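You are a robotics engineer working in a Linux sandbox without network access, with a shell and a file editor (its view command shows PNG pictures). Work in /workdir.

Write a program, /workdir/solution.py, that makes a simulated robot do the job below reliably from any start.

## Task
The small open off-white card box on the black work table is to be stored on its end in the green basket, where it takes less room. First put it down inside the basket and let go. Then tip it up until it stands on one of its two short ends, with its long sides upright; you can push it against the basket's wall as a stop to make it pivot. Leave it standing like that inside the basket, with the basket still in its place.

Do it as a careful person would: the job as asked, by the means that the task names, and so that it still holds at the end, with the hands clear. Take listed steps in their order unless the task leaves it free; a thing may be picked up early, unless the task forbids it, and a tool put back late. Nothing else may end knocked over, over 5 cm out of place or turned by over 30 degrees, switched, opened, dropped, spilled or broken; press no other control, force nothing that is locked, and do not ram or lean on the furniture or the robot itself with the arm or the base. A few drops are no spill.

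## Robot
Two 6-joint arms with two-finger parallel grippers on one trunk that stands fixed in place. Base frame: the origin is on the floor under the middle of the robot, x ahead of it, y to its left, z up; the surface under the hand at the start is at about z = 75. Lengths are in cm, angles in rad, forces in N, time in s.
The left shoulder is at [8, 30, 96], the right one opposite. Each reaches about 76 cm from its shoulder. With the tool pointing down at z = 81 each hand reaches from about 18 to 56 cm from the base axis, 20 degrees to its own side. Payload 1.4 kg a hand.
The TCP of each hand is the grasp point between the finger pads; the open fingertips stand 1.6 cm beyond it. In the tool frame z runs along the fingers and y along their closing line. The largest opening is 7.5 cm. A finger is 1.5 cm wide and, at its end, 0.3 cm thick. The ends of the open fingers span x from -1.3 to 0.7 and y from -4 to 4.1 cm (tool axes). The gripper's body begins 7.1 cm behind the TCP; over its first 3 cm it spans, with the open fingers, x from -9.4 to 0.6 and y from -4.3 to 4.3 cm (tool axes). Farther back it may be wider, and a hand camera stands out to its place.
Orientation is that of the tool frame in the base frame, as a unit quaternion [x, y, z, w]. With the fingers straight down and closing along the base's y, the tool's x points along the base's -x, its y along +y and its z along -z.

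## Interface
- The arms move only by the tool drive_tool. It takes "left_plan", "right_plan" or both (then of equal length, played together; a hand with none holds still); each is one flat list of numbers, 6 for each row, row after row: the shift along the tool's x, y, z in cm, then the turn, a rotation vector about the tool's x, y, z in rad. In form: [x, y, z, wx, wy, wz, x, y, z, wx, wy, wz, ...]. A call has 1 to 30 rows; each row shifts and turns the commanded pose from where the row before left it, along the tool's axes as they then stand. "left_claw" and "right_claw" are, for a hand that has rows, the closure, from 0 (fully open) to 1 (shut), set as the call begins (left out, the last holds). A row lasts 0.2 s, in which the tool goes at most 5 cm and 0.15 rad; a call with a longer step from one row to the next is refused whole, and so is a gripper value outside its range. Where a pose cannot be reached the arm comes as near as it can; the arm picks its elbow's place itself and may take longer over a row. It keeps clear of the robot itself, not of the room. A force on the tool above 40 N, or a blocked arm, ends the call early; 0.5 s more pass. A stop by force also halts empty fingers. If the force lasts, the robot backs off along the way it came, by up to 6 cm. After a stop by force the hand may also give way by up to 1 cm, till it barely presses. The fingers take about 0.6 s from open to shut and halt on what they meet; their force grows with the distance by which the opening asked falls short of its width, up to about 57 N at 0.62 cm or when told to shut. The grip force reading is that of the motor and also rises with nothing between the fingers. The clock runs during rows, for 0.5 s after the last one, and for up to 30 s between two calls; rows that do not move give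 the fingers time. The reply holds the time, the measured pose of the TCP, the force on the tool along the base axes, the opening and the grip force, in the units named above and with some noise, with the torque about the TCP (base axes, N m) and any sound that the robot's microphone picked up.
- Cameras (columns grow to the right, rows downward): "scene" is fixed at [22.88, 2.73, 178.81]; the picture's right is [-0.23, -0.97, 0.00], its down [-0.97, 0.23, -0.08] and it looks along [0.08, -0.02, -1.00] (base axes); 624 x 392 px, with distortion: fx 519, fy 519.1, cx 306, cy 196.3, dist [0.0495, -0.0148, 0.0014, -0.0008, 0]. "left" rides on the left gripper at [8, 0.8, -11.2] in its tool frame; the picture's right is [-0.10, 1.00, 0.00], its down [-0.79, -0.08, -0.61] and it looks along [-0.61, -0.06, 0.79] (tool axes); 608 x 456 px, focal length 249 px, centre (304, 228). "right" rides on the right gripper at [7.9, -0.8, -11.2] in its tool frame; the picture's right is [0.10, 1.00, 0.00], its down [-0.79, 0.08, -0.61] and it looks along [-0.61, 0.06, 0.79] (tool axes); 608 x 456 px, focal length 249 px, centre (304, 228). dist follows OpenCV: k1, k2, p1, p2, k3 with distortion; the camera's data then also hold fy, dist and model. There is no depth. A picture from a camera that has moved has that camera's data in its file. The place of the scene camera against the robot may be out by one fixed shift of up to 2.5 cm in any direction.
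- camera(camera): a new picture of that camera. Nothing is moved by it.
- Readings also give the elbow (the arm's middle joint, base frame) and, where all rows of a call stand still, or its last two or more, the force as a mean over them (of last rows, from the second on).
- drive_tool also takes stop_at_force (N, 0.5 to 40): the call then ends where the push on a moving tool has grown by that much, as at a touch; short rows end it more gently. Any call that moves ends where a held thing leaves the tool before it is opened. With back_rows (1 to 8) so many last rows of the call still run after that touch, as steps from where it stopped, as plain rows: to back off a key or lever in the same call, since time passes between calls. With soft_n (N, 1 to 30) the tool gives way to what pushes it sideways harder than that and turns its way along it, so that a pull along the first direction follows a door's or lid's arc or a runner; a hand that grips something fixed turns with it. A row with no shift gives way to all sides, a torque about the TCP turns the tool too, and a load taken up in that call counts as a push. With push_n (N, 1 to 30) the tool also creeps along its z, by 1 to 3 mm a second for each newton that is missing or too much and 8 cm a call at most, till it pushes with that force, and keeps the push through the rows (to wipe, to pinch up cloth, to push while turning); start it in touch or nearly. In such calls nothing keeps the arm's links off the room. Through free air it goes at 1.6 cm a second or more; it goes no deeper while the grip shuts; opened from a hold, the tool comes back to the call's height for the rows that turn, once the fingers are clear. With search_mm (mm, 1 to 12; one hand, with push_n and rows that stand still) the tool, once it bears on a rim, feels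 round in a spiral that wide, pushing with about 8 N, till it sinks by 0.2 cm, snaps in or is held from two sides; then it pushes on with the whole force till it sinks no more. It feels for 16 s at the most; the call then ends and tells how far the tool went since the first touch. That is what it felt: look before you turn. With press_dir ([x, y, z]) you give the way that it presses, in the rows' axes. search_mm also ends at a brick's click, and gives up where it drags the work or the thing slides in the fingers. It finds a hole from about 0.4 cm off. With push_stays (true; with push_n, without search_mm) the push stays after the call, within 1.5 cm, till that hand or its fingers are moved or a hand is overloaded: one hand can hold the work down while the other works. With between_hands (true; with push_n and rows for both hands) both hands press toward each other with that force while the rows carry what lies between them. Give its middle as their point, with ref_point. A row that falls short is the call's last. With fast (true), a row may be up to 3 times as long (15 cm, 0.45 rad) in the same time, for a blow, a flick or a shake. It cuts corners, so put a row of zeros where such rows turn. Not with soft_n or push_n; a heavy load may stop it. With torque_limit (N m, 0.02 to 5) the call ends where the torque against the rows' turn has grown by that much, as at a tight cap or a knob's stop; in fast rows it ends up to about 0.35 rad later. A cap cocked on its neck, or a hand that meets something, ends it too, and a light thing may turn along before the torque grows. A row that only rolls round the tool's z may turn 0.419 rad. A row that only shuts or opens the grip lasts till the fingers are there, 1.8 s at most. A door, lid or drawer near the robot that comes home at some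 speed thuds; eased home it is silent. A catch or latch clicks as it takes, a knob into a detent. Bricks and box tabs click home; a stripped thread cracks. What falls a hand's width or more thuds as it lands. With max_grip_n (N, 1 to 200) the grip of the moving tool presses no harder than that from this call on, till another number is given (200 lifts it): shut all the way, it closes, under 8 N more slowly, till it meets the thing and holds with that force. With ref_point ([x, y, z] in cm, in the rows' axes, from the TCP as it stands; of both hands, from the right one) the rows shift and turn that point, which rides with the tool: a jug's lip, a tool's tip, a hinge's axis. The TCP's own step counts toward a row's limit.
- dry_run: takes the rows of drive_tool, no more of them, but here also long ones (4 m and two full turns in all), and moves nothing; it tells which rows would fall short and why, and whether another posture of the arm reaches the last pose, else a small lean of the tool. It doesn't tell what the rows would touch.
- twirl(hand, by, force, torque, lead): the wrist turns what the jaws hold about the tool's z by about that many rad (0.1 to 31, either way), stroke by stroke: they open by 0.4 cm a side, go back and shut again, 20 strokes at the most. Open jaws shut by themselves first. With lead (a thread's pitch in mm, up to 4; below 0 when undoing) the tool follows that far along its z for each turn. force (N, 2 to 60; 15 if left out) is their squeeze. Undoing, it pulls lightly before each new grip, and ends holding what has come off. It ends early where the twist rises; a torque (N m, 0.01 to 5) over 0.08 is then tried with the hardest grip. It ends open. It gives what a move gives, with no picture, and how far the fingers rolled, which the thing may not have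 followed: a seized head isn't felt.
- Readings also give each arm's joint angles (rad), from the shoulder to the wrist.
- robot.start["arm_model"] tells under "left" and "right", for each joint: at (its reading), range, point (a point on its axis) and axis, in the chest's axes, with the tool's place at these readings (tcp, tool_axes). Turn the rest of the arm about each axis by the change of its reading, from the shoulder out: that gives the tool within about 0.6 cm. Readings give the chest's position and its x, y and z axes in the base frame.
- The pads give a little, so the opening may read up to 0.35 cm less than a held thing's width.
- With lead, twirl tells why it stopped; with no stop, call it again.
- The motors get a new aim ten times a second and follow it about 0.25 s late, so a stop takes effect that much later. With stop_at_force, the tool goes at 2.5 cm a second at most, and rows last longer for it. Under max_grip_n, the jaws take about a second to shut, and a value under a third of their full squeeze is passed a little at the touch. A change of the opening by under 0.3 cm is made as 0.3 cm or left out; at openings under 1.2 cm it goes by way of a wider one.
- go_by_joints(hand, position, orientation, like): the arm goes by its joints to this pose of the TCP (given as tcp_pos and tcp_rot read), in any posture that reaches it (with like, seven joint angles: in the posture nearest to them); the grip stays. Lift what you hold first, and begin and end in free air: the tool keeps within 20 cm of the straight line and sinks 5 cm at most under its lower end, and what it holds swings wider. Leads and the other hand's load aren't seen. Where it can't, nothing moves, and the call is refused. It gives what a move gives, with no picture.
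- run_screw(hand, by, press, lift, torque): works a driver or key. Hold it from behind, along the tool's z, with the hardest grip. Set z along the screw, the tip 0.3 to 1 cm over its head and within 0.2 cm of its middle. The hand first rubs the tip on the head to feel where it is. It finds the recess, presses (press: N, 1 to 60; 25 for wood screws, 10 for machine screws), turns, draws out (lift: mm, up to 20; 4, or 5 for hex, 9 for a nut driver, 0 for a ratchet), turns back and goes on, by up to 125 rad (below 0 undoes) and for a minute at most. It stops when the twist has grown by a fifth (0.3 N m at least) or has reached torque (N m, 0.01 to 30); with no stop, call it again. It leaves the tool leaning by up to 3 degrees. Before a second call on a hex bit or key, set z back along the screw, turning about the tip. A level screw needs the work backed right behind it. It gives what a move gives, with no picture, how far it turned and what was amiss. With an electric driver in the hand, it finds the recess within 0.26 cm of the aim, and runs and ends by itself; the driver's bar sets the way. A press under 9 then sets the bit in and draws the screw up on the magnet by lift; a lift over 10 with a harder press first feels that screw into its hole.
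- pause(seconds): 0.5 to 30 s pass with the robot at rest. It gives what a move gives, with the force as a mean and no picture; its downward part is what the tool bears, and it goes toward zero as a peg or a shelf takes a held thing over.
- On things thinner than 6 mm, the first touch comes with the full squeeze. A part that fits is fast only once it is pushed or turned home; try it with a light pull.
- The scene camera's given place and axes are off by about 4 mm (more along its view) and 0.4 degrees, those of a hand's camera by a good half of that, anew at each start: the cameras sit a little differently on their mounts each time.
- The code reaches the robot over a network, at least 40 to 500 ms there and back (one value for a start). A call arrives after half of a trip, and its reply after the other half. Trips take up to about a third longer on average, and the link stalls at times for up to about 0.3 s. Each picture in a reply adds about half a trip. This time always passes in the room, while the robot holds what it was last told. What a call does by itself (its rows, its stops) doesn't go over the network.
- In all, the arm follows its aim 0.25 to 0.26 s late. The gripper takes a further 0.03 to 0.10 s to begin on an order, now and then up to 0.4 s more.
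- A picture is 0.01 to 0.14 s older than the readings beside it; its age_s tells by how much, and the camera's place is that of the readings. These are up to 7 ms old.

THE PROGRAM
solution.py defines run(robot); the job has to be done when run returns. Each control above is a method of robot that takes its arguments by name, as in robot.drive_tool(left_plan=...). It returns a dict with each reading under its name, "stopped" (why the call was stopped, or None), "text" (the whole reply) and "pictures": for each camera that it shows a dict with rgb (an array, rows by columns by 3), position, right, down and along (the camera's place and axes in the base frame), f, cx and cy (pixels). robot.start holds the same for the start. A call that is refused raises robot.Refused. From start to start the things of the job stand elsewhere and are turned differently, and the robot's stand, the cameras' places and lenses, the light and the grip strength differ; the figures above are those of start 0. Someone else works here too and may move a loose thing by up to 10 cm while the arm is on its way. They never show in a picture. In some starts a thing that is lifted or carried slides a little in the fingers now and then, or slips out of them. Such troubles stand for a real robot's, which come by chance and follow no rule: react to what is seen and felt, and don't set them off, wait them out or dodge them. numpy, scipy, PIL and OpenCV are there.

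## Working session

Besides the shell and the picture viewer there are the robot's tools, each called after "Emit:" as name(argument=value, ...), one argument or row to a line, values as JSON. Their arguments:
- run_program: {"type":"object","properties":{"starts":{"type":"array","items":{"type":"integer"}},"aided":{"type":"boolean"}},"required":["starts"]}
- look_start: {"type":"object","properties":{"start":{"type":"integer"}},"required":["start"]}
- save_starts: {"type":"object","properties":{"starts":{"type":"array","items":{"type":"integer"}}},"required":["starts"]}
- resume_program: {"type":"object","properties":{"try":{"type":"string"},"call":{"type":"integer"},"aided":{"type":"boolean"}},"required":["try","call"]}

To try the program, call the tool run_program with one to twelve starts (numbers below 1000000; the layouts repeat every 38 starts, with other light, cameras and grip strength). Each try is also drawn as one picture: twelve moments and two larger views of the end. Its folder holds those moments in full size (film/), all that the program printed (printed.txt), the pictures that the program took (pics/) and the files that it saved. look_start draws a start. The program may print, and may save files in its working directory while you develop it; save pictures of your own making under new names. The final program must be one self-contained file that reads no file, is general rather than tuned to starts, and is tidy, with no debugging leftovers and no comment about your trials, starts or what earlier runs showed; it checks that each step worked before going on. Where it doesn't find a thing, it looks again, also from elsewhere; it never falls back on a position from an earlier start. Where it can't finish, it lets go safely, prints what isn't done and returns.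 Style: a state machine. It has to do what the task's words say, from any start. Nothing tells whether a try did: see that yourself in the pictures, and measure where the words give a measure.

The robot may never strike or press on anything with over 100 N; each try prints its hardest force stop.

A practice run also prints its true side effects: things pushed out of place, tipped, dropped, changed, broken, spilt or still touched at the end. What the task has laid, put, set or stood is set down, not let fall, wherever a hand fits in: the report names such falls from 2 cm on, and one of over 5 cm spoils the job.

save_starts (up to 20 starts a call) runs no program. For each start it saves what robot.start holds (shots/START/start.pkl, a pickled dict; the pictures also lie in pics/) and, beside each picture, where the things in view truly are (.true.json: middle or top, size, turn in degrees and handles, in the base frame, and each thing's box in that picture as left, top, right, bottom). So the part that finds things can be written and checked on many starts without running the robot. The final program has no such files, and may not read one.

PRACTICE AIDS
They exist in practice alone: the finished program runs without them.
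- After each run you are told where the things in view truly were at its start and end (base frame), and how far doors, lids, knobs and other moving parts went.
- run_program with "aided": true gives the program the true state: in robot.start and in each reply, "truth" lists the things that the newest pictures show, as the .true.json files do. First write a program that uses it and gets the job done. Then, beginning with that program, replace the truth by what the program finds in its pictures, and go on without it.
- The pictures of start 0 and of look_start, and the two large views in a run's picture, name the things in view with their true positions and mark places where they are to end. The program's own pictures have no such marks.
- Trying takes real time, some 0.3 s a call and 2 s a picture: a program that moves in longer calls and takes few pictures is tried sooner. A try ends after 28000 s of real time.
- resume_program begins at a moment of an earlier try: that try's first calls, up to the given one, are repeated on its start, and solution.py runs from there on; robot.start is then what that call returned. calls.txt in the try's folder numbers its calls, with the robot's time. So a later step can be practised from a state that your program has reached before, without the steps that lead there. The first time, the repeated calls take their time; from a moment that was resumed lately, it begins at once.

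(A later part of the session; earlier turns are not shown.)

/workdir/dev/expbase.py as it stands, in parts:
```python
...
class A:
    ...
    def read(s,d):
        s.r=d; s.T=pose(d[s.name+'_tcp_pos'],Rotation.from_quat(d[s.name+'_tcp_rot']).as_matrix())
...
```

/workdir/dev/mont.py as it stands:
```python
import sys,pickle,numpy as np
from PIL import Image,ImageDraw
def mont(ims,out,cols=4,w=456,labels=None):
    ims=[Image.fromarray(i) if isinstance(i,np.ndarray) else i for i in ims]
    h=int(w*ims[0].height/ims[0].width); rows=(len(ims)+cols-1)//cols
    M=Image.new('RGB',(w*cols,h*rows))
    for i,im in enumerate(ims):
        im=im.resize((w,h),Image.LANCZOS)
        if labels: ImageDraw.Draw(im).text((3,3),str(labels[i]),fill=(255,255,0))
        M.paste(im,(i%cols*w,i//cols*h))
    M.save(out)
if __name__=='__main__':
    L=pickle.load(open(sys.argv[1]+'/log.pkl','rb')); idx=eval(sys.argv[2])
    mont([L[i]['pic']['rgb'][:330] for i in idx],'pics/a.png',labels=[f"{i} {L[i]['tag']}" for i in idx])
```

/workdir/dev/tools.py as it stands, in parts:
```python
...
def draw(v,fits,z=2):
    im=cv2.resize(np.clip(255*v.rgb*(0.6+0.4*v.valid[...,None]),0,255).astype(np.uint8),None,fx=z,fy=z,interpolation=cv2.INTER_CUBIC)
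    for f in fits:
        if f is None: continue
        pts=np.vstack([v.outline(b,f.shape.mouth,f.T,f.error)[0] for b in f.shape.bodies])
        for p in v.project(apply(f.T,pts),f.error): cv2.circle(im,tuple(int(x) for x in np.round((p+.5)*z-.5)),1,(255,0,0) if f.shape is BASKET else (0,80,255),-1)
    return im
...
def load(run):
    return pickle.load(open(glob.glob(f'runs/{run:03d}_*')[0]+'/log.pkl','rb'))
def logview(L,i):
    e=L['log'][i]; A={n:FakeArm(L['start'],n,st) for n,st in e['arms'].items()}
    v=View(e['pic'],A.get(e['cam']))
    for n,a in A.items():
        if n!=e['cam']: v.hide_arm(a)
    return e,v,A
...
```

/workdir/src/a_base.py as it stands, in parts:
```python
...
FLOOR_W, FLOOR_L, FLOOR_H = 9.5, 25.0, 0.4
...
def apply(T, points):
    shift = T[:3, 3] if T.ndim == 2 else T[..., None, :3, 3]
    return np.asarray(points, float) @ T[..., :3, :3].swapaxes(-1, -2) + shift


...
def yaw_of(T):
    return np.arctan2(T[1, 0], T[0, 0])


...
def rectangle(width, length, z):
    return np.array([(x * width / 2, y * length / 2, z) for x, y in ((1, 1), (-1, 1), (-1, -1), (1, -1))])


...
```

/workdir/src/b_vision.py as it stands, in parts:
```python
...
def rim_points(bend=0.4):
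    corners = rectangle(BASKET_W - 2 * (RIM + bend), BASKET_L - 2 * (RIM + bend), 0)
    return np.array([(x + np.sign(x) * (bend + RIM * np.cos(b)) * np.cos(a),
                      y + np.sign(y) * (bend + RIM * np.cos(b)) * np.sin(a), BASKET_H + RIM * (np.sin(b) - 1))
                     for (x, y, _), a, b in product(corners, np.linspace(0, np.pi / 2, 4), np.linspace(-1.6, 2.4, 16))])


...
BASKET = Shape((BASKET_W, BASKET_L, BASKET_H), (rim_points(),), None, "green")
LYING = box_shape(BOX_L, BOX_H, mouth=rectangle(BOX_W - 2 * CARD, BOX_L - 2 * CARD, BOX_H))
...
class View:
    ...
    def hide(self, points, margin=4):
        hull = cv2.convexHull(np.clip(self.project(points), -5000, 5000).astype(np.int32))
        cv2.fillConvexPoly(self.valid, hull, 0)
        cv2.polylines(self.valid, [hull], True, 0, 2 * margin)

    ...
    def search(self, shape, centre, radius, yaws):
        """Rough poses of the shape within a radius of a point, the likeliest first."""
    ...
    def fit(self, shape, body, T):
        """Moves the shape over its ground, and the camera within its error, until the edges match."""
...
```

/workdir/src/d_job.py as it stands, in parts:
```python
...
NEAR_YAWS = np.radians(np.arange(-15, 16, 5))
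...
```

```bash
cd /workdir; for s in 1 3 10 12 25 32; do echo == $s; sed -n '/tip_up/,/finish/p' runs/019_start$s/trace.txt | grep -v pic | cut -c1-140 | sed 's/  */ /g'; done
```

```text
== 1
[33] tip_up box (46.7 -10.6 75.4 y101) bk (41.7 -11.2 75.0 y100)
 l 5 tip [0.12 0.3 4.71] lag [ 0.11 -0.02 0.85] F4 t0 edge-tip -0.02 x-0.1 y-79 bk [0. 0.] y-80
 l 1 tip [0.11 0.27 4.68] lag [0.1 0.11 0.82] F1 t0 edge-tip 0.01 x-0.1 y-79 bk [0. 0.] y-80
 l 2 tip [0.21 0.33 4.09] lag [0.2 0.16 0.83] F1 t0 edge-tip -0.05 x-0.1 y-79 bk [0. 0.] y-80
 l 2 tip [0.32 0.36 3.68] lag [0.3 0.19 1.02] F2 t0 edge-tip 0.00 x0.1 y-79 bk [0. 0.] y-80
 l 2 tip [0.51 0.45 3.64] lag [0.48 0.28 1.59] F4 t0 edge-tip -0.02 x0.2 y-79 bk [0. 0.] y-80
 l 2 tip [0.76 0.66 3.54] lag [0.7 0.48 2.09] F7 t0 edge-tip -0.09 x0.5 y-79 bk [0.22 0.06] y-80
 l 2 tip [1.04 0.54 3.55] lag [0.97 0.84 2.1 ] F5 t0 edge-tip 0.11 x0.6 y-79 bk [0.35 0.24] y-80
 l 2 tip [1.12 0.45 3.59] lag [1.03 1.23 2.15] F4 t0 edge-tip 0.30 x0.6 y-79 bk [0.35 0.24] y-80
 l 2 tip [1.17 0.16 3.54] lag [1.07 1.42 2.1 ] F4 t4 edge-tip 0.26 x0.7 y-79 bk [0.35 0.24] y-80
 l 2 tip [ 1. -1.2 3.11] lag [0.93 0.6 1.66] F1 t38 edge-tip 0.11 x0.5 y-79 bk [0.24 0.67] y-80
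 l 2 tip [ 0.14 -2.01 2.15] lag [0.12 0.32 0.69] F1 t62 edge-tip 0.32 x0.3 y-81 bk [0.06 0.8 ] y-80
 l 2 tip [ 0.12 -2.15 1.79] lag [0.1 0.39 0.93] F2 t68 edge-tip 0.27 x0.3 y-81 bk [0.06 0.8 ] y-80
 l 2 tip [ 0.11 -2.49 1.09] lag [0.1 0.25 0.83] F2 t84 edge-tip 0.35 x0.2 y-81 bk [0.06 0.8 ] y-80
 l 2 tip [ 0.35 -2.61 0.8 ] lag [0.32 0.33 1.14] F2 t85 edge-tip 0.41 x0.3 y-80 bk [0.06 0.8 ] y-80
 l 2 tip [ 0.66 -2.5 0.68] lag [0.6 0.63 1.63] F4 t86 edge-tip 0.43 x0.5 y-77 bk [0.16 0.78] y-80
 l 2 tip [ 0.92 -2.45 0.53] lag [0.85 0.85 2.08] F5 t88 edge-tip 0.60 x0.6 y-75 bk [0.18 0.88] y-80
 l 2 tip [ 1.01 -2.49 0.49] lag [0.93 1.28 2.05] F5 t89 edge-tip 0.69 x0.7 y-75 bk [0.27 0.86] y-80
 l 2 tip [ 1.08 -2.54 0.42] lag [1. 1.71 1.98] F4 t90 edge-tip 0.70 x0.7 y-74 bk [0.27 0.86] y-80
 l 2 tip [ 1.24 -2.92 0.45] lag [1.14 1.83 2.01] F3 t90 edge-tip 0.75 x0.8 y-74 bk [0.39 0.43] y-80
 l 2 tip [ 1.41 -3.44 0.45] lag [1.3 1.81 2.01] F4 t90 edge-tip 0.72 x1.0 y-74 bk [ 0.49 -0.1 ] y-80
 l 10 tip [-0.43 -5.23 0.74] lag [-0.4 0.12 -0.94] F-2 t90 edge-tip 1.36 x0.2 y-76 bk [-0.12 -1.1 ] y-80
 l 10 tip [-0.18 -8.54 1.36] lag [-0.15 0.04 -0.62] F-1 t90 edge-tip 4.47 x0.2 y-76 bk [-0.16 -1.29] y-80
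 l 33 tip [-0.19 -9.25 11.97] lag [-0.16 -0.17 -1.27] F-1 t90 edge-tip 5.18 x0.2 y-76 bk [-0.16 -1.29] y-80
[57] check box (39.2 -12.2 75.4 y-79) bk (41.7 -11.2 75.0 y100)
 fit lying None
 fit standing (40.1 -12.0 75.4 y105) sup 1.00 seen 1.00 dbt 0.03 hol 0.00 miss 0.20 err [-0.04 -0.51 -0.14]
[58] finish box (40.1 -12.0 75.4 y-75) bk (41.7 -11.2 75.0 y100)
== 3
[53] tip_up box (46.4 -18.0 75.4 y-163) bk (47.3 -21.5 75.0 y17)
 r 6 tip [0.08 0.13 4.2 ] lag [ 0.06 -0.19 0.49] F2 t0 edge-tip 0.15 x-0.3 y-162 bk [0. 0.] y18
 r 1 tip [0.08 0.13 4.2 ] lag [ 0.06 -0.2 0.49] F2 t0 edge-tip 0.15 x-0.3 y-162 bk [0. 0.] y18
 r 2 tip [-0.03 0.04 3.66] lag [-0.04 -0.29 0.55] F2 t0 edge-tip 0.24 x-0.3 y-162 bk [0. 0.] y18
 r 2 tip [-0.02 0.1 3.62] lag [-0.03 -0.23 1.11] F4 t0 edge-tip 0.18 x-0.3 y-162 bk [0. 0.] y18
 r 2 tip [0.12 0.18 3.56] lag [ 0.1 -0.15 1.65] F7 t0 edge-tip 0.17 x-0.2 y-162 bk [0.13 0.07] y18
 r 2 tip [0.13 0.01 3.49] lag [0.1 0.16 1.59] F7 t0 edge-tip 0.30 x-0.1 y-162 bk [0.13 0.07] y18
 r 2 tip [ 0.11 -0.29 3.52] lag [0.08 0.34 1.62] F6 t4 edge-tip 0.40 x-0.1 y-162 bk [0.13 0.07] y18
 r 2 tip [ 0.16 -0.98 3.47] lag [0.13 0.16 1.57] F6 t17 edge-tip 0.32 x-0.1 y-162 bk [0.13 0.07] y18
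 r 2 tip [-0.21 -1.59 2.21] lag [-0.2 0.05 0.3 ] F1 t59 edge-tip 0.18 x-0.2 y-162 bk [-0.12 1.29] y18
 r 2 tip [ 0.04 -1.74 1.85] lag [0.03 0.12 0.54] F2 t66 edge-tip 0.12 x-0.2 y-162 bk [-0.12 1.29] y18
 r 2 tip [ 0.02 -2.02 1.19] lag [0.01 0.04 0.48] F1 t86 edge-tip 0.13 x-0.2 y-163 bk [-0.12 1.29] y18
 r 2 tip [ 0.03 -2.17 0.66] lag [0.02 0.08 0.55] F1 t88 edge-tip 0.33 x-0.3 y-163 bk [-0.12 1.29] y18
 r 2 tip [ 0.06 -2.32 0.47] lag [0.04 0.14 0.96] F4 t89 edge-tip 0.41 x-0.2 y-163 bk [-0.12 1.29] y18
 r 2 tip [ 0.08 -2.39 0.33] lag [0.05 0.24 1.43] F7 t90 edge-tip 0.47 x-0.2 y-163 bk [-0.12 1.29] y18
 r 2 tip [ 0.06 -2.46 0.35] lag [0.03 0.66 1.45] F6 t90 edge-tip 0.53 x-0.2 y-163 bk [-0.12 1.29] y18
 r 2 tip [ 0.19 -2.85 0.33] lag [0.16 0.77 1.43] F6 t91 edge-tip 0.62 x-0.0 y-163 bk [0.08 0.92] y18
 r 2 tip [ 0.32 -3.24 0.34] lag [0.28 0.87 1.44] F5 t91 edge-tip 0.57 x0.0 y-163 bk [0.08 0.6 ] y18
 r 2 tip [ 0.35 -3.96 0.35] lag [0.3 0.66 1.46] F4 t91 edge-tip 0.62 x0.1 y-163 bk [0.13 0.07] y18
 r 8 tip [-0.56 -4.26 0.76] lag [-0.52 0.38 -0.82] F-2 t90 edge-tip 0.66 x-0.2 y-164 bk [0.13 0.07] y18
 r 10 tip [-0.08 -7.88 2.16] lag [-0.08 -0.01 0.29] F1 t90 edge-tip 4.28 x-0.2 y-164 bk [0.13 0.07] y18
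 r 33 tip [-0.25 -8.26 12.37] lag [-0.21 0.09 -0.75] F-2 t90 edge-tip 4.66 x-0.2 y-164 bk [0.13 0.07] y18
[75] check box (48.4 -24.4 75.4 y17) bk (47.3 -21.5 75.0 y17)
 fit lying None
 fit standing (48.3 -23.9 75.4 y16) sup 1.00 seen 1.00 dbt 0.02 hol 0.00 miss 0.12 err [ 0.01 0.08 -0. ]
[76] finish box (48.3 -23.9 75.4 y16) bk (47.3 -21.5 75.0 y17)
== 10
[28] tip_up box (43.5 -13.3 75.4 y-14) bk (44.2 -9.5 75.0 y162)
 l 7 tip [-0.26 0.14 4.08] lag [-0.24 0.11 0.75] F1 t0 edge-tip 0.14 x0.7 y162 bk [0. 0.] y-21
 l 1 tip [-0.24 0.1 3.97] lag [-0.22 0.07 0.64] F2 t0 edge-tip 0.18 x0.7 y162 bk [0. 0.] y-21
 l 2 tip [-0.21 0.12 3.45] lag [-0.19 0.09 0.72] F2 t0 edge-tip 0.16 x0.7 y162 bk [0. 0.] y-21
 l 2 tip [-0.42 0.21 3.24] lag [-0.39 0.18 1.11] F2 t0 edge-tip 0.07 x0.7 y162 bk [0. 0.] y-21
 l 2 tip [-0.45 0.27 3.15] lag [-0.41 0.23 1.63] F4 t0 edge-tip 0.01 x0.7 y162 bk [0. 0.] y-21
 l 2 tip [-0.51 0.22 3.13] lag [-0.47 0.65 1.61] F4 t0 edge-tip 0.16 x0.7 y162 bk [0. 0.] y-21
 l 2 tip [-0.56 0.15 3.1 ] lag [-0.51 1.06 1.59] F4 t0 edge-tip 0.20 x0.6 y162 bk [0. 0.] y-21
 l 2 tip [-0.65 -0.42 3.11] lag [-0.6 1. 1.6] F3 t10 edge-tip 0.11 x0.6 y162 bk [0. 0.] y-21
 l 2 tip [-0.32 -1.67 2.33] lag [-0.3 0.27 0.8 ] F0 t46 edge-tip -0.21 x0.5 y162 bk [0.03 0.32] y-21
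 l 2 tip [-0.17 -1.87 1.85] lag [-0.16 0.28 0.92] F2 t58 edge-tip -0.19 x0.6 y163 bk [0. 0.41] y-21
 l 2 tip [-0.13 -1.99 1.3 ] lag [-0.11 0.36 0.97] F2 t68 edge-tip -0.41 x0.6 y163 bk [0. 0.41] y-21
 l 2 tip [-0.12 -2.13 0.68] lag [-0.11 0.42 0.95] F3 t78 edge-tip -0.44 x0.5 y163 bk [0. 0.41] y-21
 l 2 tip [-0.39 -2.12 0.61] lag [-0.36 0.63 1.49] F2 t79 edge-tip -0.43 x0.4 y161 bk [0. 0.41] y-21
 l 2 tip [-0.69 -2.17 0.47] lag [-0.65 0.75 1.95] F5 t81 edge-tip -0.39 x0.2 y158 bk [0. 0.41] y-21
 l 2 tip [-0.78 -2.19 0.36] lag [-0.74 1.2 1.85] F4 t82 edge-tip -0.30 x0.2 y157 bk [0. 0.41] y-21
 l 2 tip [-0.82 -2.23 0.33] lag [-0.78 1.64 1.82] F4 t83 edge-tip -0.32 x0.1 y157 bk [0. 0.41] y-21
 l 2 tip [-0.9 -2.38 0.31] lag [-0.85 1.97 1.81] F3 t84 edge-tip -0.20 x0.1 y157 bk [0. 0.41] y-21
 l 2 tip [-0.96 -3.5 -0.09] lag [-0.91 1.37 1.4 ] F2 t90 edge-tip 0.67 x-0.0 y156 bk [-0.07 0.29] y-21
 l 8 tip [ 0.5 -4.75 0.05] lag [ 0.46 0.22 -1.1 ] F-2 t90 edge-tip 1.26 x0.7 y156 bk [-0.07 0.29] y-21
 l 10 tip [ 0.33 -7.98 0.77] lag [ 0.3 0.19 -0.68] F-2 t90 edge-tip 4.49 x0.7 y156 bk [-0.07 0.29] y-21
 l 35 tip [ 0.23 -8.57 12.48] lag [ 0.2 0.11 -0.92] F-2 t90 edge-tip 5.08 x0.7 y156 bk [-0.07 0.29] y-21
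[50] check box (45.3 -6.3 75.4 y166) bk (44.2 -9.5 75.0 y162)
 fit lying None
 fit standing (45.2 -7.6 75.4 y160) sup 1.00 seen 1.00 dbt 0.02 hol 0.00 miss 0.12 err [ 0.16 -1.48 -0.26]
[51] finish box (45.2 -7.6 75.4 y160) bk (44.2 -9.5 75.0 y162)
== 12
[31] tip_up box (31.1 2.7 75.4 y88) bk (37.6 1.7 75.0 y82)
 r 5 tip [-0.03 0.14 4.44] lag [ 0.03 -0.26 0.56] F2 t0 edge-tip 0.14 x-0.6 y85 bk [0. 0.] y85
 r 1 tip [-0.03 0.15 4.44] lag [ 0.03 -0.25 0.56] F2 t0 edge-tip 0.13 x-0.6 y85 bk [0. 0.] y85
 r 2 tip [0. 0.08 3.93] lag [ 0.06 -0.32 0.65] F2 t0 edge-tip 0.20 x-0.6 y85 bk [0. 0.] y85
 r 2 tip [0.05 0.07 3.87] lag [ 0.1 -0.33 1.19] F4 t0 edge-tip 0.21 x-0.5 y85 bk [0. 0.] y85
 r 2 tip [0.21 0.06 3.77] lag [ 0.24 -0.34 1.69] F8 t0 edge-tip 0.23 x-0.3 y85 bk [0.2 0.01] y85
 r 2 tip [ 0.2 -0.04 3.81] lag [0.22 0.04 1.73] F5 t0 edge-tip 0.33 x-0.3 y85 bk [0.2 0.01] y85
 r 2 tip [ 0.28 -0.58 3.75] lag [0.3 0. 1.67] F6 t10 edge-tip 0.22 x-0.3 y85 bk [0.2 0.01] y85
 r 2 tip [ 0.32 -1.35 3.14] lag [ 0.34 -0.26 1.06] F3 t44 edge-tip 0.14 x-0.3 y85 bk [0.36 1.02] y85
 r 2 tip [-0.04 -1.18 1.94] lag [0.01 0.09 0.46] F1 t70 edge-tip -0.37 x-0.3 y84 bk [0.36 1.12] y85
 r 2 tip [-0.08 -1.3 1.37] lag [-0.03 0.17 0.49] F2 t80 edge-tip -0.36 x-0.4 y84 bk [0.36 1.12] y85
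 r 2 tip [-0.01 -1.4 0.85] lag [0.04 0.27 0.57] F2 t88 edge-tip -0.04 x-0.5 y79 bk [0.36 1.12] y85
 r 2 tip [ 0.12 -1.65 0.67] lag [0.16 0.22 0.99] F3 t90 edge-tip 0.26 x-0.4 y81 bk [0.36 1.12] y85
 r 2 tip [ 0.16 -1.7 0.61] lag [0.19 0.37 1.53] F5 t90 edge-tip 0.20 x-0.4 y81 bk [0.36 1.12] y85
 r 2 tip [ 0.2 -1.84 0.57] lag [0.23 0.7 1.5 ] F7 t91 edge-tip 0.22 x-0.3 y81 bk [0.46 1.02] y85
 r 2 tip [ 0.32 -2.16 0.57] lag [0.34 0.86 1.5 ] F5 t92 edge-tip 0.32 x-0.1 y81 bk [0.46 1.02] y85
 r 2 tip [ 0.44 -2.62 0.57] lag [0.45 0.91 1.5 ] F5 t92 edge-tip 0.28 x-0.0 y81 bk [0.46 1.02] y85
 r 2 tip [ 0.52 -3.33 0.58] lag [0.53 0.71 1.51] F3 t91 edge-tip 0.33 x0.1 y81 bk [0.58 0.62] y85
 r 8 tip [-0.34 -3.36 0.91] lag [-0.26 0.67 -0.88] F-2 t90 edge-tip 0.17 x-0.4 y80 bk [0.48 0.62] y85
 r 10 tip [ 0.03 -7.13 2.49] lag [0.08 0.16 0.4 ] F0 t90 edge-tip 3.93 x-0.4 y80 bk [0.48 0.62] y85
 r 32 tip [-0.26 -7.54 12.33] lag [-0.18 0.21 -0.85] F-2 t90 edge-tip 4.35 x-0.4 y80 bk [0.48 0.62] y85
[52] check box (37.0 2.5 75.4 y88) bk (37.6 1.7 75.0 y82)
 fit lying None
 fit standing (37.2 2.4 75.4 y83) sup 0.98 seen 1.00 dbt 0.03 hol 0.00 miss 0.17 err [-0.81 0.8 0.23]
[53] finish box (37.2 2.4 75.4 y83) bk (37.6 1.7 75.0 y82)
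== 25
[36] tip_up box (41.9 -27.6 75.4 y-29) bk (43.7 -23.4 75.0 y-20)
 r 5 tip [-0.25 -0.18 4.52] lag [-0.24 -0.34 0.46] F2 t0 edge-tip 0.46 x0.2 y150 bk [0. 0.] y159
 r 1 tip [-0.14 0.14 4.29] lag [-0.13 -0.35 0.23] F1 t0 edge-tip 0.14 x0.2 y150 bk [0. 0.] y159
 r 2 tip [-0.24 0.1 3.89] lag [-0.22 -0.39 0.44] F2 t0 edge-tip 0.18 x0.2 y150 bk [0. 0.] y159
 r 2 tip [-0.25 0.13 3.63] lag [-0.23 -0.36 0.78] F4 t0 edge-tip 0.15 x0.2 y150 bk [0. 0.] y159
 r 2 tip [-0.26 0.11 3.58] lag [-0.24 -0.37 1.33] F7 t0 edge-tip 0.17 x0.2 y150 bk [0. 0.] y159
 r 2 tip [-0.2 -0.02 3.57] lag [-0.18 -0.01 1.32] F6 t0 edge-tip 0.30 x0.2 y150 bk [0. 0.] y159
 r 2 tip [-0.23 -0.53 3.58] lag [-0.2 -0.03 1.33] F6 t8 edge-tip 0.33 x0.1 y150 bk [0. 0.] y159
 r 2 tip [-0.41 -1.34 3.39] lag [-0.37 -0.32 1.14] F5 t27 edge-tip 0.13 x-0.0 y150 bk [-0.1 0.18] y159
 r 2 tip [-0.26 -1.27 2.1 ] lag [-0.24 -0.07 0.45] F1 t62 edge-tip -0.05 x-0.0 y150 bk [-0.02 1.48] y159
 r 2 tip [-0.2 -1.28 1.39] lag [-0.18 0.11 0.34] F1 t81 edge-tip -0.31 x0.0 y150 bk [-0.02 1.48] y159
 r 2 tip [-0.2 -1.37 1.06] lag [-0.19 0.22 0.61] F4 t81 edge-tip -0.23 x0.0 y150 bk [-0.02 1.48] y159
 r 2 tip [-0.28 -1.72 0.84] lag [-0.26 0.07 0.99] F3 t84 edge-tip 0.05 x-0.0 y151 bk [-0.02 1.48] y159
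 r 2 tip [-0.49 -1.95 0.54] lag [-0.46 0.05 1.29] F5 t88 edge-tip 0.36 x-0.2 y152 bk [-0.15 1.52] y159
 r 2 tip [-0.44 -2.05 0.51] lag [-0.41 0.42 1.26] F5 t89 edge-tip 0.44 x-0.1 y152 bk [-0.15 1.52] y159
 r 2 tip [-0.45 -2.11 0.39] lag [-0.41 0.55 1.75] F8 t90 edge-tip 0.43 x-0.2 y152 bk [-0.15 1.52] y159
 r 2 tip [-0.43 -2.17 0.39] lag [-0.4 0.95 1.75] F8 t91 edge-tip 0.57 x-0.2 y152 bk [-0.15 1.52] y159
 r 2 tip [-0.47 -2.3 0.4 ] lag [-0.45 1.31 1.76] F7 t91 edge-tip 0.47 x-0.1 y152 bk [-0.19 1.38] y159
 r 2 tip [-0.62 -2.96 0.41] lag [-0.58 1.15 1.77] F7 t91 edge-tip 0.54 x-0.4 y152 bk [-0.3 0.75] y159
 r 2 tip [-0.72 -3.51 0.4 ] lag [-0.67 1.11 1.76] F8 t91 edge-tip 0.50 x-0.4 y152 bk [-0.46 0.2 ] y159
 r 9 tip [-0.05 -4.1 0.72] lag [-0.05 0.55 -0.9 ] F-4 t90 edge-tip 0.73 x-0.1 y152 bk [-0.46 0.2 ] y159
 r 10 tip [-0.31 -7.77 2.12] lag [-0.29 0.12 0.21] F0 t90 edge-tip 4.40 x-0.1 y152 bk [-0.46 0.2 ] y159
 r 33 tip [-0.12 -8.2 12.32] lag [-0.13 0.17 -0.88] F-2 t90 edge-tip 4.82 x-0.1 y152 bk [-0.46 0.2 ] y159
[59] check box (45.1 -21.8 75.4 y151) bk (43.7 -23.4 75.0 y-20)
 fit lying None
 fit standing (45.0 -22.6 75.4 y153) sup 1.00 seen 1.00 dbt 0.02 hol 0.00 miss 0.11 err [-0.19 -0.41 0.02]
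[60] finish box (45.0 -22.6 75.4 y153) bk (43.7 -23.4 75.0 y-20)
== 32
[40] tip_up box (41.1 12.1 75.4 y77) bk (40.1 10.6 75.0 y76)
 r 3 tip [-0.05 0.14 4.62] lag [-0.05 -0.04 0.01] F0 t0 edge-tip 0.14 x2.2 y75 bk [0. 0.] y76
 r 1 tip [0.06 0.16 4.46] lag [ 0.06 -0.02 -0.15] F2 t0 edge-tip 0.12 x2.2 y75 bk [0. 0.] y76
 r 2 tip [-0.06 0.2 4.18] lag [-0.05 0.01 0.17] F1 t0 edge-tip 0.08 x2.2 y75 bk [0. 0.] y76
 r 2 tip [-0.13 0.21 3.85] lag [-0.1 0.02 0.44] F2 t0 edge-tip 0.07 x2.2 y75 bk [0. 0.] y76
 r 2 tip [-0.26 0.29 3.76] lag [-0.23 0.1 0.96] F3 t0 edge-tip 0.08 x2.2 y75 bk [0. 0.] y76
 r 2 tip [-0.35 0.13 3.71] lag [-0.32 0.42 0.91] F4 t0 edge-tip 0.25 x2.2 y75 bk [0. 0.] y76
 r 2 tip [-0.39 0.02 3.74] lag [-0.36 0.78 0.94] F3 t0 edge-tip 0.36 x2.2 y75 bk [0. 0.] y76
 r 2 tip [-0.44 -0.51 3.71] lag [-0.41 0.75 0.91] F4 t9 edge-tip 0.35 x2.1 y75 bk [0. 0.] y76
 r 2 tip [-0.43 -1.23 3.56] lag [-0.4 0.54 0.76] F2 t22 edge-tip 0.30 x2.1 y75 bk [0. 0.] y76
 r 2 tip [-0.37 -1.86 3.06] lag [-0.35 0.13 0.86] F2 t42 edge-tip 0.31 x2.1 y75 bk [0.01 0.41] y76
 r 2 tip [-0.23 -2.25 2.74] lag [-0.22 0.25 0.54] F0 t50 edge-tip 0.33 x2.1 y76 bk [0.01 0.41] y76
 r 2 tip [-0.29 -2.5 2.33] lag [-0.27 0.19 0.73] F3 t58 edge-tip 0.38 x2.1 y76 bk [0.01 0.41] y76
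 r 2 tip [-0.27 -2.64 1.85] lag [-0.25 0.25 0.85] F2 t68 edge-tip 0.36 x2.1 y76 bk [0.01 0.41] y76
 r 2 tip [-0.09 -3.11 1.5 ] lag [-0.08 0.29 0.49] F1 t86 edge-tip 0.49 x2.1 y76 bk [0.01 0.41] y76
 r 2 tip [-0.2 -3.44 1.1 ] lag [-0.18 0.16 0.7 ] F2 t89 edge-tip 0.81 x2.0 y76 bk [0.01 0.41] y76
 r 6 tip [ 0.4 -3.77 1.38] lag [ 0.37 -0.16 -0.94] F-2 t90 edge-tip 1.11 x2.1 y76 bk [0.01 0.41] y76
 r 10 tip [ 0.19 -6.91 1.8 ] lag [ 0.16 -0.09 -0.82] F-2 t90 edge-tip 4.25 x2.1 y76 bk [0.01 0.41] y76
 r 31 tip [ 0.11 -7.23 12.35] lag [ 0.09 0.1 -0.89] F-2 t90 edge-tip 4.56 x2.1 y76 bk [0.01 0.41] y76
[59] check box (35.0 13.5 75.4 y-103) bk (40.1 10.6 75.0 y76)
 fit lying None
 fit standing (35.8 13.6 75.4 y77) sup 1.00 seen 1.00 dbt 0.03 hol 0.00 miss 0.22 err [-1.76 3.26 -1.22]
[60] finish box (35.8 13.6 75.4 y-103) bk (40.1 10.6 75.0 y76)
```

```bash
cd /workdir; sed -n '1,/tip_up/p' runs/019_start25/trace.txt | cut -c1-150 | sed 's/  */ /g'; echo; sed -n '/carry/,/aim_at/p' runs/019_start1/trace.txt | cut -c1-150 | sed 's/  */ /g'
```

```text
[0] survey box None bk None
 l 9 at [ 23.75 46.47 100.89] lag [ 0.19 0.11 -0.11] op 7.49
 r 11 at [ 23.79 -46.43 100.93] lag [ 0.23 -0.07 -0.07] op 7.49
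 pic 0 scene TRUE box [43.9, 13.1, 76.7] -173.0 t0 bk [42.6, -23.4, 78.0] 158.0 t0
 fit basket (43.0 -23.3 75.0 y-22) sup 1.00 seen 1.00 dbt 0.18 hol 0.00 miss 0.07 err [ 0.01 -0. -0.23]
 fit lying (44.3 13.8 75.0 y7) sup 1.00 seen 1.00 dbt 0.26 hol 0.70 miss 0.27 err [ 0. -0. -0.29]
[3] plan box (44.3 13.8 75.0 y7) bk (43.0 -23.3 75.0 y-22)
[3] approach box (44.3 13.8 75.0 y7) bk (43.0 -23.3 75.0 y-22)
 r 35 at [43.84 9.42 86.9 ] lag [ 0.08 -0.18 0.36] op 3.92
 pic 1 right TRUE box [43.9, 13.1, 76.7] -173.0 t0 bk [42.6, -23.4, 78.0] 158.0 t0
 fit lying (44.2 12.7 75.0 y-172) sup 0.99 seen 1.00 dbt 0.02 hol 0.82 miss 0.21 err [ 1.44 -1.33 0.28]
[6] pinch box (44.2 12.7 75.0 y8) bk (43.0 -23.3 75.0 y-22)
 r 5 at [43.8 8.65 83.02] lag [0. 0.2 0.76] op 3.92
 pic 2 right TRUE box [46.1, 11.1, 76.7] -173.0 t0 bk [42.6, -23.4, 78.0] 158.0 t0
 fit lying (46.2 11.1 75.0 y8) sup 1.00 seen 0.93 dbt 0.04 hol 0.80 miss 0.16 err [ 1.13 -1.76 0.26]
 r 6 at [43.68 8.3 86.08] lag [-0.12 -0.15 -1.18] op 3.92
[9] plan box (46.2 11.1 75.0 y8) bk (43.0 -23.3 75.0 y-22)
[9] approach box (46.2 11.1 75.0 y8) bk (43.0 -23.3 75.0 y-22)
 r 1 at [45.7 6.85 85.88] lag [-0.02 -0.03 -0.66] op 3.92
 pic 3 right TRUE box [50.6, 7.2, 76.7] -172.0 t0 bk [42.6, -23.4, 78.0] 158.0 t0
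 fit lying (51.2 6.7 75.0 y9) sup 1.00 seen 1.00 dbt 0.04 hol 0.88 miss 0.15 err [ 1.26 -1.85 0.21]
[11] plan box (51.2 6.7 75.0 y9) bk (43.0 -23.3 75.0 y-22)
[11] approach box (51.2 6.7 75.0 y9) bk (43.0 -23.3 75.0 y-22)
 r 3 at [50.54 2.35 86.44] lag [-0.29 -0.15 -0.1 ] op 3.92
 pic 4 right TRUE box [50.6, 7.2, 76.7] -172.0 t0 bk [42.6, -23.4, 78.0] 158.0 t0
 fit basket None
 fit lying (51.0 6.8 75.0 y9) sup 0.99 seen 1.00 dbt 0.03 hol 0.78 miss 0.17 err [ 1.39 -1.37 0.35]
[13] pinch box (51.0 6.8 75.0 y9) bk (43.0 -23.3 75.0 y-22)
 r 5 at [50.83 2.54 82.94] lag [0.19 0.01 0.75] op 3.92
 pic 5 right TRUE box [50.6, 7.2, 76.7] -172.0 t0 bk [42.6, -23.4, 78.0] 158.0 t0
 fit basket None
 fit lying (51.0 6.8 75.0 y-171) sup 0.99 seen 1.00 dbt 0.03 hol 0.78 miss 0.20 err [ 1.39 -1.41 0.34]
 r 2 at [50.84 2.69 81.54] lag [0.26 0.11 0.84] op 3.92
 r 1 at [50.46 2.4 80.77] lag [ 0.14 -0.07 0.07] op 3.92
 r 6 at [50.74 2.73 77.72] lag [0.3 0.07 0.87] op 3.92
 r 1 at [50.6 2.59 77.06] lag [0.32 0.08 0.73] op 3.92
 r 7 at [50.51 2.58 76.92] lag [0.23 0.07 0.59] op 0.25
 r 10 at [50.18 2.25 84.82] lag [-0.1 -0.26 -1.31] op 0.25
 pic 6 right TRUE box [50.2, 6.8, 84.4] -172.0 t2 bk [42.6, -23.4, 78.0] 158.0 t0
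 fit lying (50.6 6.5 82.1 y9) sup 0.65 seen 0.72 dbt 0.06 hol 0.54 miss 0.54 err [ 0.15 -0.53 -0.28]
 held shift [0.08 0.09 0.26] rot [-0.06 0.55 -0.34]
[22] carry box (51.0 6.8 75.0 y9) bk (43.0 -23.3 75.0 y-22)
 r 25 at [ 39.11 -30.39 87.3 ] lag [ 0.14 0.02 -0.14] op 0.25
 pic 7 right TRUE box [41.6, -26.9, 86.6] 156.0 t2 bk [42.6, -23.4, 78.0] 158.0 t0
 fit lying (41.7 -27.0 84.1 y-23) sup 0.94 seen 0.76 dbt 0.03 hol 0.87 miss 0.28 err [-0.72 -1.95 -0.13]
 held shift [-0.1 0.02 -0.51] rot [-0.15 2.63 -0.29]
 fit basket (42.9 -23.5 75.0 y-21) sup 1.00 seen 0.63 dbt 0.03 hol 0.00 miss 0.24 err [ 0.62 -2.68 0.4 ]
[24] set_down box (51.0 6.8 75.0 y9) bk (42.9 -23.5 75.0 y-21)
 r 3 at [ 39.14 -30.64 85.32] lag [0.22 0. 0.33] op 0.25
 r 9 at [ 38.96 -30.59 79.15] lag [0.27 0.06 0.31] op 0.25
 r 7 at [ 40.66 -30.72 78.58] lag [ 1.97 -0.07 1.74] op 0.25
 r 7 at [ 39.31 -30.74 77.24] lag [ 0.62 -0.09 0.4 ] op 1.48
 r 12 at [ 38.58 -30.72 87.32] lag [-0.11 -0.07 -0.52] op 1.48
 pic 8 right TRUE box [41.8, -27.4, 77.1] 150.0 t0 bk [43.4, -23.5, 78.0] 159.0 t0
 fit basket (43.7 -23.4 75.0 y-20) sup 0.98 seen 0.79 dbt 0.03 hol 0.00 miss 0.28 err [ 0.5 -2.77 0.44]
 fit lying (41.9 -27.4 75.4 y151) sup 0.97 seen 0.60 dbt 0.04 hol 0.99 miss 0.34 err [ 0.41 -2.49 0.53]
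[30] plan box (41.9 -27.4 75.4 y-29) bk (43.7 -23.4 75.0 y-20)
[30] aim_at_rim box (41.9 -27.4 75.4 y-29) bk (43.7 -23.4 75.0 y-20)
 r 17 at [ 44.28 -24.15 87.76] lag [0.04 0.02 0.12] op 1.48
 pic 9 right TRUE box [41.8, -27.4, 77.1] 150.0 t0 bk [43.4, -23.5, 78.0] 159.0 t0
 fit lying (41.8 -27.6 75.4 y151) sup 1.00 seen 1.00 dbt 0.02 hol 0.88 miss 0.19 err [-0.38 -0.75 0.33]
 fit standing None
 r 5 at [ 44.5 -24.2 83.97] lag [0.35 0.18 0.46] op 1.48
 r 1 at [ 43.96 -24.39 83.53] lag [0.16 0.17 0.02] op 1.48
 pic 10 right TRUE box [41.8, -27.4, 77.1] 150.0 t0 bk [43.4, -23.5, 78.0] 159.0 t0
 fit lying (41.9 -27.6 75.4 y151) sup 1.00 seen 0.98 dbt 0.02 hol 0.79 miss 0.16 err [-0.11 -1.27 0.33]
 fit standing None
 r 2 at [ 44.18 -24.33 82.45] lag [-0.09 0.1 0.14] op 1.48
[36] tip_up box (41.9 -27.6 75.4 y-29) bk (43.7 -23.4 75.0 y-20)

[14] carry box (48.8 11.1 75.0 y58) bk (41.6 -11.3 75.0 y100)
 r 17 at [ 41.68 -12.43 86.88] lag [ 0. -0.11 -0.56] op 0.27
 pic 4 right TRUE box [45.3, -11.2, 86.1] -81.0 t4 bk [42.6, -10.7, 78.0] -80.0 t0
 fit lying (45.6 -10.5 84.7 y100) sup 0.99 seen 0.76 dbt 0.03 hol 0.80 miss 0.20 err [0.11 0.13 0.01]
 held shift [ 0.12 -0.13 0.34] rot [-0.18 1.14 -0.74]
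 fit basket (43.3 -10.5 75.0 y103) sup 0.88 seen 0.76 dbt 0.03 hol 0.00 miss 0.43 err [-0.4 1.89 -0.3 ]
[16] set_down box (48.8 11.1 75.0 y58) bk (43.3 -10.5 75.0 y103)
 r 4 at [ 43.04 -11.89 84.94] lag [-0.32 -0.13 0.06] op 0.27
 r 1 at [ 43.47 -11.66 84.9 ] lag [-0.22 -0.02 0.02] op 0.27
 r 9 at [ 43.74 -11.78 79.09] lag [ 0.16 -0.04 0.36] op 0.27
 r 1 at [ 43.08 -11.93 78.6 ] lag [-0.13 -0.21 -0.12] op 0.27
 r 7 at [ 43.55 -11.75 77.62] lag [ 0.34 -0.03 0.9 ] op 0.27
 r 7 at [ 43.5 -11.72 77.61] lag [0.29 0. 0.89] op 1.46
 r 12 at [ 42.93 -11.95 86.82] lag [-0.28 -0.23 -0.9 ] op 1.46
 pic 5 right TRUE box [46.6, -10.6, 77.1] -79.0 t0 bk [42.7, -10.6, 78.0] -80.0 t0
 fit basket (42.8 -9.2 75.0 y102) sup 0.81 seen 0.95 dbt 0.05 hol 0.00 miss 0.63 err [ 1.77 3.21 -0.31]
 fit lying None
 !! Setback('the box is not where it was')
[24] recover box (47.2 -9.6 75.4 y103) bk (42.8 -9.2 75.0 y102)
[24] survey box (47.2 -9.6 75.4 y103) bk (42.8 -9.2 75.0 y102)
 r 28 at [ 23.56 -46.38 100.58] lag [ 0.01 -0.01 -0.42] op 1.46
 pic 6 scene TRUE box [46.6, -10.6, 77.1] -79.0 t0 bk [42.7, -10.6, 78.0] -80.0 t0
 fit basket (41.7 -11.2 75.0 y100) sup 1.00 seen 1.00 dbt 0.08 hol 0.00 miss 0.31 err [ 0. -0.05 -0.4 ]
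 fit lying (45.7 -11.2 75.4 y101) sup 1.00 seen 1.00 dbt 0.10 hol 0.97 miss 0.23 err [-0.01 -0.05 -0.45]
[26] plan box (45.7 -11.2 75.4 y101) bk (41.7 -11.2 75.0 y100)
[26] aim_at_rim box (45.7 -11.2 75.4 y101) bk (41.7 -11.2 75.0 y100)
```

```bash
cd /workdir; cat dev/bk.py; python3 dev/bk.py "[(19,1,4),(19,1,5)]"
```

```text
from tools import *
ims=[];lab=[]
for run,s,i in eval(sys.argv[1]):
    L=pickle.load(open(f'runs/{run:03d}_start{s}/log.pkl','rb')); e,v,A=logview(L,i); S=e['basket']
    G=[S]+v.search(BASKET,S[:3,3],6,yaw_of(S)+NEAR_YAWS)[:2]
    F=[v.fit(BASKET,BASKET.bodies[0],g) for g in G]
    for g,f in zip(G,F): print(run,s,i,diff(g,S),'->',f and diff(f.T,S),fs(f))
    f=max(filter(None,F),key=merit,default=None)
    ims.append(draw(v,[f],1)); lab.append((s,i,e['cam']))
mont(ims,'pics/a.png',cols=3,w=600,labels=lab)
19 1 4 [0. 0. 0.] -> [3.23 0.58 6.07] sup 0.35 seen 0.95 dbt 0.06 hol 0.00 miss 0.97 err [ 0.64 -5.67  0.38]
19 1 4 [ 2.55 -0.04  0.  ] -> [ 2.9  -0.13  3.42] sup 0.55 seen 0.86 dbt 0.04 hol 0.00 miss 0.70 err [-0.74 -0.76 -0.51]
19 1 4 [ 2.46  1.98 10.  ] -> [1.36 1.04 1.7 ] sup 0.77 seen 0.91 dbt 0.03 hol 0.00 miss 0.45 err [-0.22  2.67 -0.26]
19 1 5 [0. 0. 0.] -> [-0.04 -1.4  -0.22] sup 0.51 seen 0.82 dbt 0.06 hol 0.00 miss 0.75 err [-5.31  1.85 -0.43]
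19 1 5 [ 1.19 -1.36 -5.  ] -> [-0.04 -1.4  -0.22] sup 0.52 seen 0.82 dbt 0.06 hol 0.00 miss 0.75 err [-5.34  1.84 -0.43]
19 1 5 [0.54 2.17 0.  ] -> [-0.48  1.25 -0.18] sup 0.81 seen 0.95 dbt 0.05 hol 0.00 miss 0.63 err [ 1.77  3.21 -0.31]
```

View /workdir/pics/a.png

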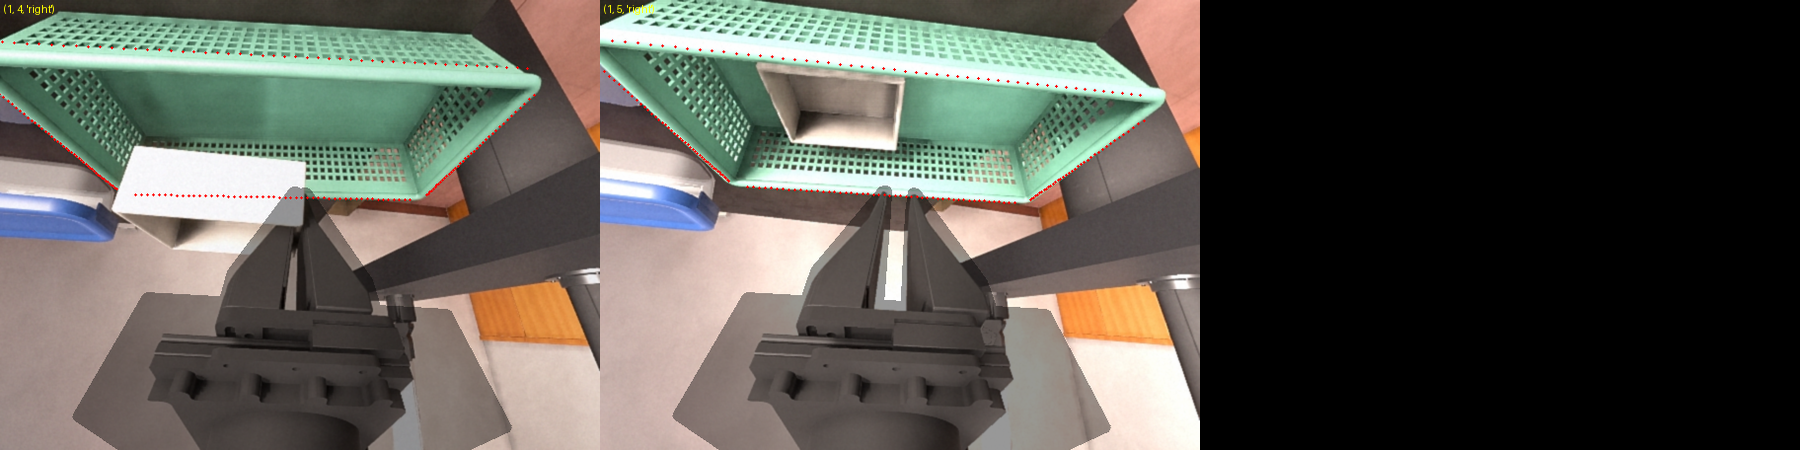

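```bash
cd /workdir; cat > dev/bk2.py <<'E'
from tools import *
cases=[(19,1,4),(19,1,5),(19,25,7),(19,25,8),(19,10,4),(19,10,5)]
ims=[]
for a in (None,-0.4,-0.2,0,0.2,0.4):
  out=''
  for run,s,i in cases:
    L=pickle.load(open(f'runs/{run:03d}_start{s}/log.pkl','rb')); e,v,A=logview(L,i); S=e['basket']
    arm=A[e['cam']]
    if arm.held is not None: v.hide(apply(arm.read@arm.held,LYING.bodies[0]))
    body=rim_points() if a is None else np.vstack([rim_points(),rectangle(FLOOR_W+a,FLOOR_L+a,0)])
    G=[S]+v.search(BASKET,S[:3,3],6,yaw_of(S)+NEAR_YAWS)[:2]
    f=max(filter(None,[v.fit(BASKET,body,g) for g in G]),key=merit,default=None)
    out+=' | %.2f %.2f %s'%(f.support,f.miss,np.r_[np.degrees(f.error[:2]),f.error[2]].round(1))
    if a==0: ims.append(draw(v,[f._replace(shape=BASKET._replace(bodies=(body,)))],1))
  print(a,out)
mont(ims,'pics/a.png',cols=3,w=500)
E
python3 dev/bk2.py
```

```text
None  | 0.88 0.43 [-0.4  1.9 -0.3] | 0.81 0.63 [ 1.8  3.2 -0.3] | 1.00 0.25 [ 0.6 -2.7  0.4] | 0.98 0.28 [ 0.5 -2.8  0.4] | 1.00 0.17 [ 0.8 -2.2 -0.1] | 0.66 0.68 [-1.7 -1.3 -0.3]
-0.4  | 0.77 0.53 [-0.4  1.3 -0.3] | 0.79 0.60 [ 0.3  3.1 -0.3] | 0.80 0.42 [ 2.  -2.5  0.1] | 0.79 0.63 [-0.8 -4.1  0.6] | 0.85 0.44 [ 1.2 -2.6 -0. ] | 0.58 0.67 [-0.5 -1.9 -0.2]
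-0.2  | 0.80 0.51 [-0.3  1.6 -0.3] | 0.82 0.38 [-0.1  3.1 -0.3] | 0.80 0.41 [ 1.8 -2.6  0.1] | 0.75 0.63 [ 2.3 -1.3  0.1] | 0.84 0.45 [ 1.3 -2.6 -0. ] | 0.57 0.73 [ 1.6 -2.4 -0.2]
0  | 0.82 0.46 [-0.2  1.9 -0.3] | 0.74 0.55 [-0.4  1.9 -0.3] | 0.78 0.41 [ 1.6 -2.5  0.2] | 0.81 0.60 [ 2.1 -0.9  0.3] | 0.85 0.44 [ 1.2 -2.6 -0. ] | 0.57 0.70 [ 0.7 -2.2 -0.2]
0.2  | 0.82 0.43 [-0.2  2.1 -0.3] | 0.85 0.56 [-0.8  2.7 -0.3] | 0.78 0.39 [ 1.4 -2.5  0.2] | 0.83 0.54 [ 1.8 -1.2  0.3] | 0.85 0.44 [ 1.3 -2.6 -0. ] | 0.60 0.66 [ 0.5 -1.8 -0.2]
0.4  | 0.81 0.40 [-0.1  2.4 -0.3] | 0.85 0.46 [-0.7  2.9 -0.3] | 0.79 0.43 [ 1.2 -2.5  0.3] | 0.84 0.47 [ 1.5 -1.5  0.3] | 0.84 0.45 [ 1.3 -2.6 -0. ] | 0.61 0.68 [ 0.5 -2.2 -0.2]
```

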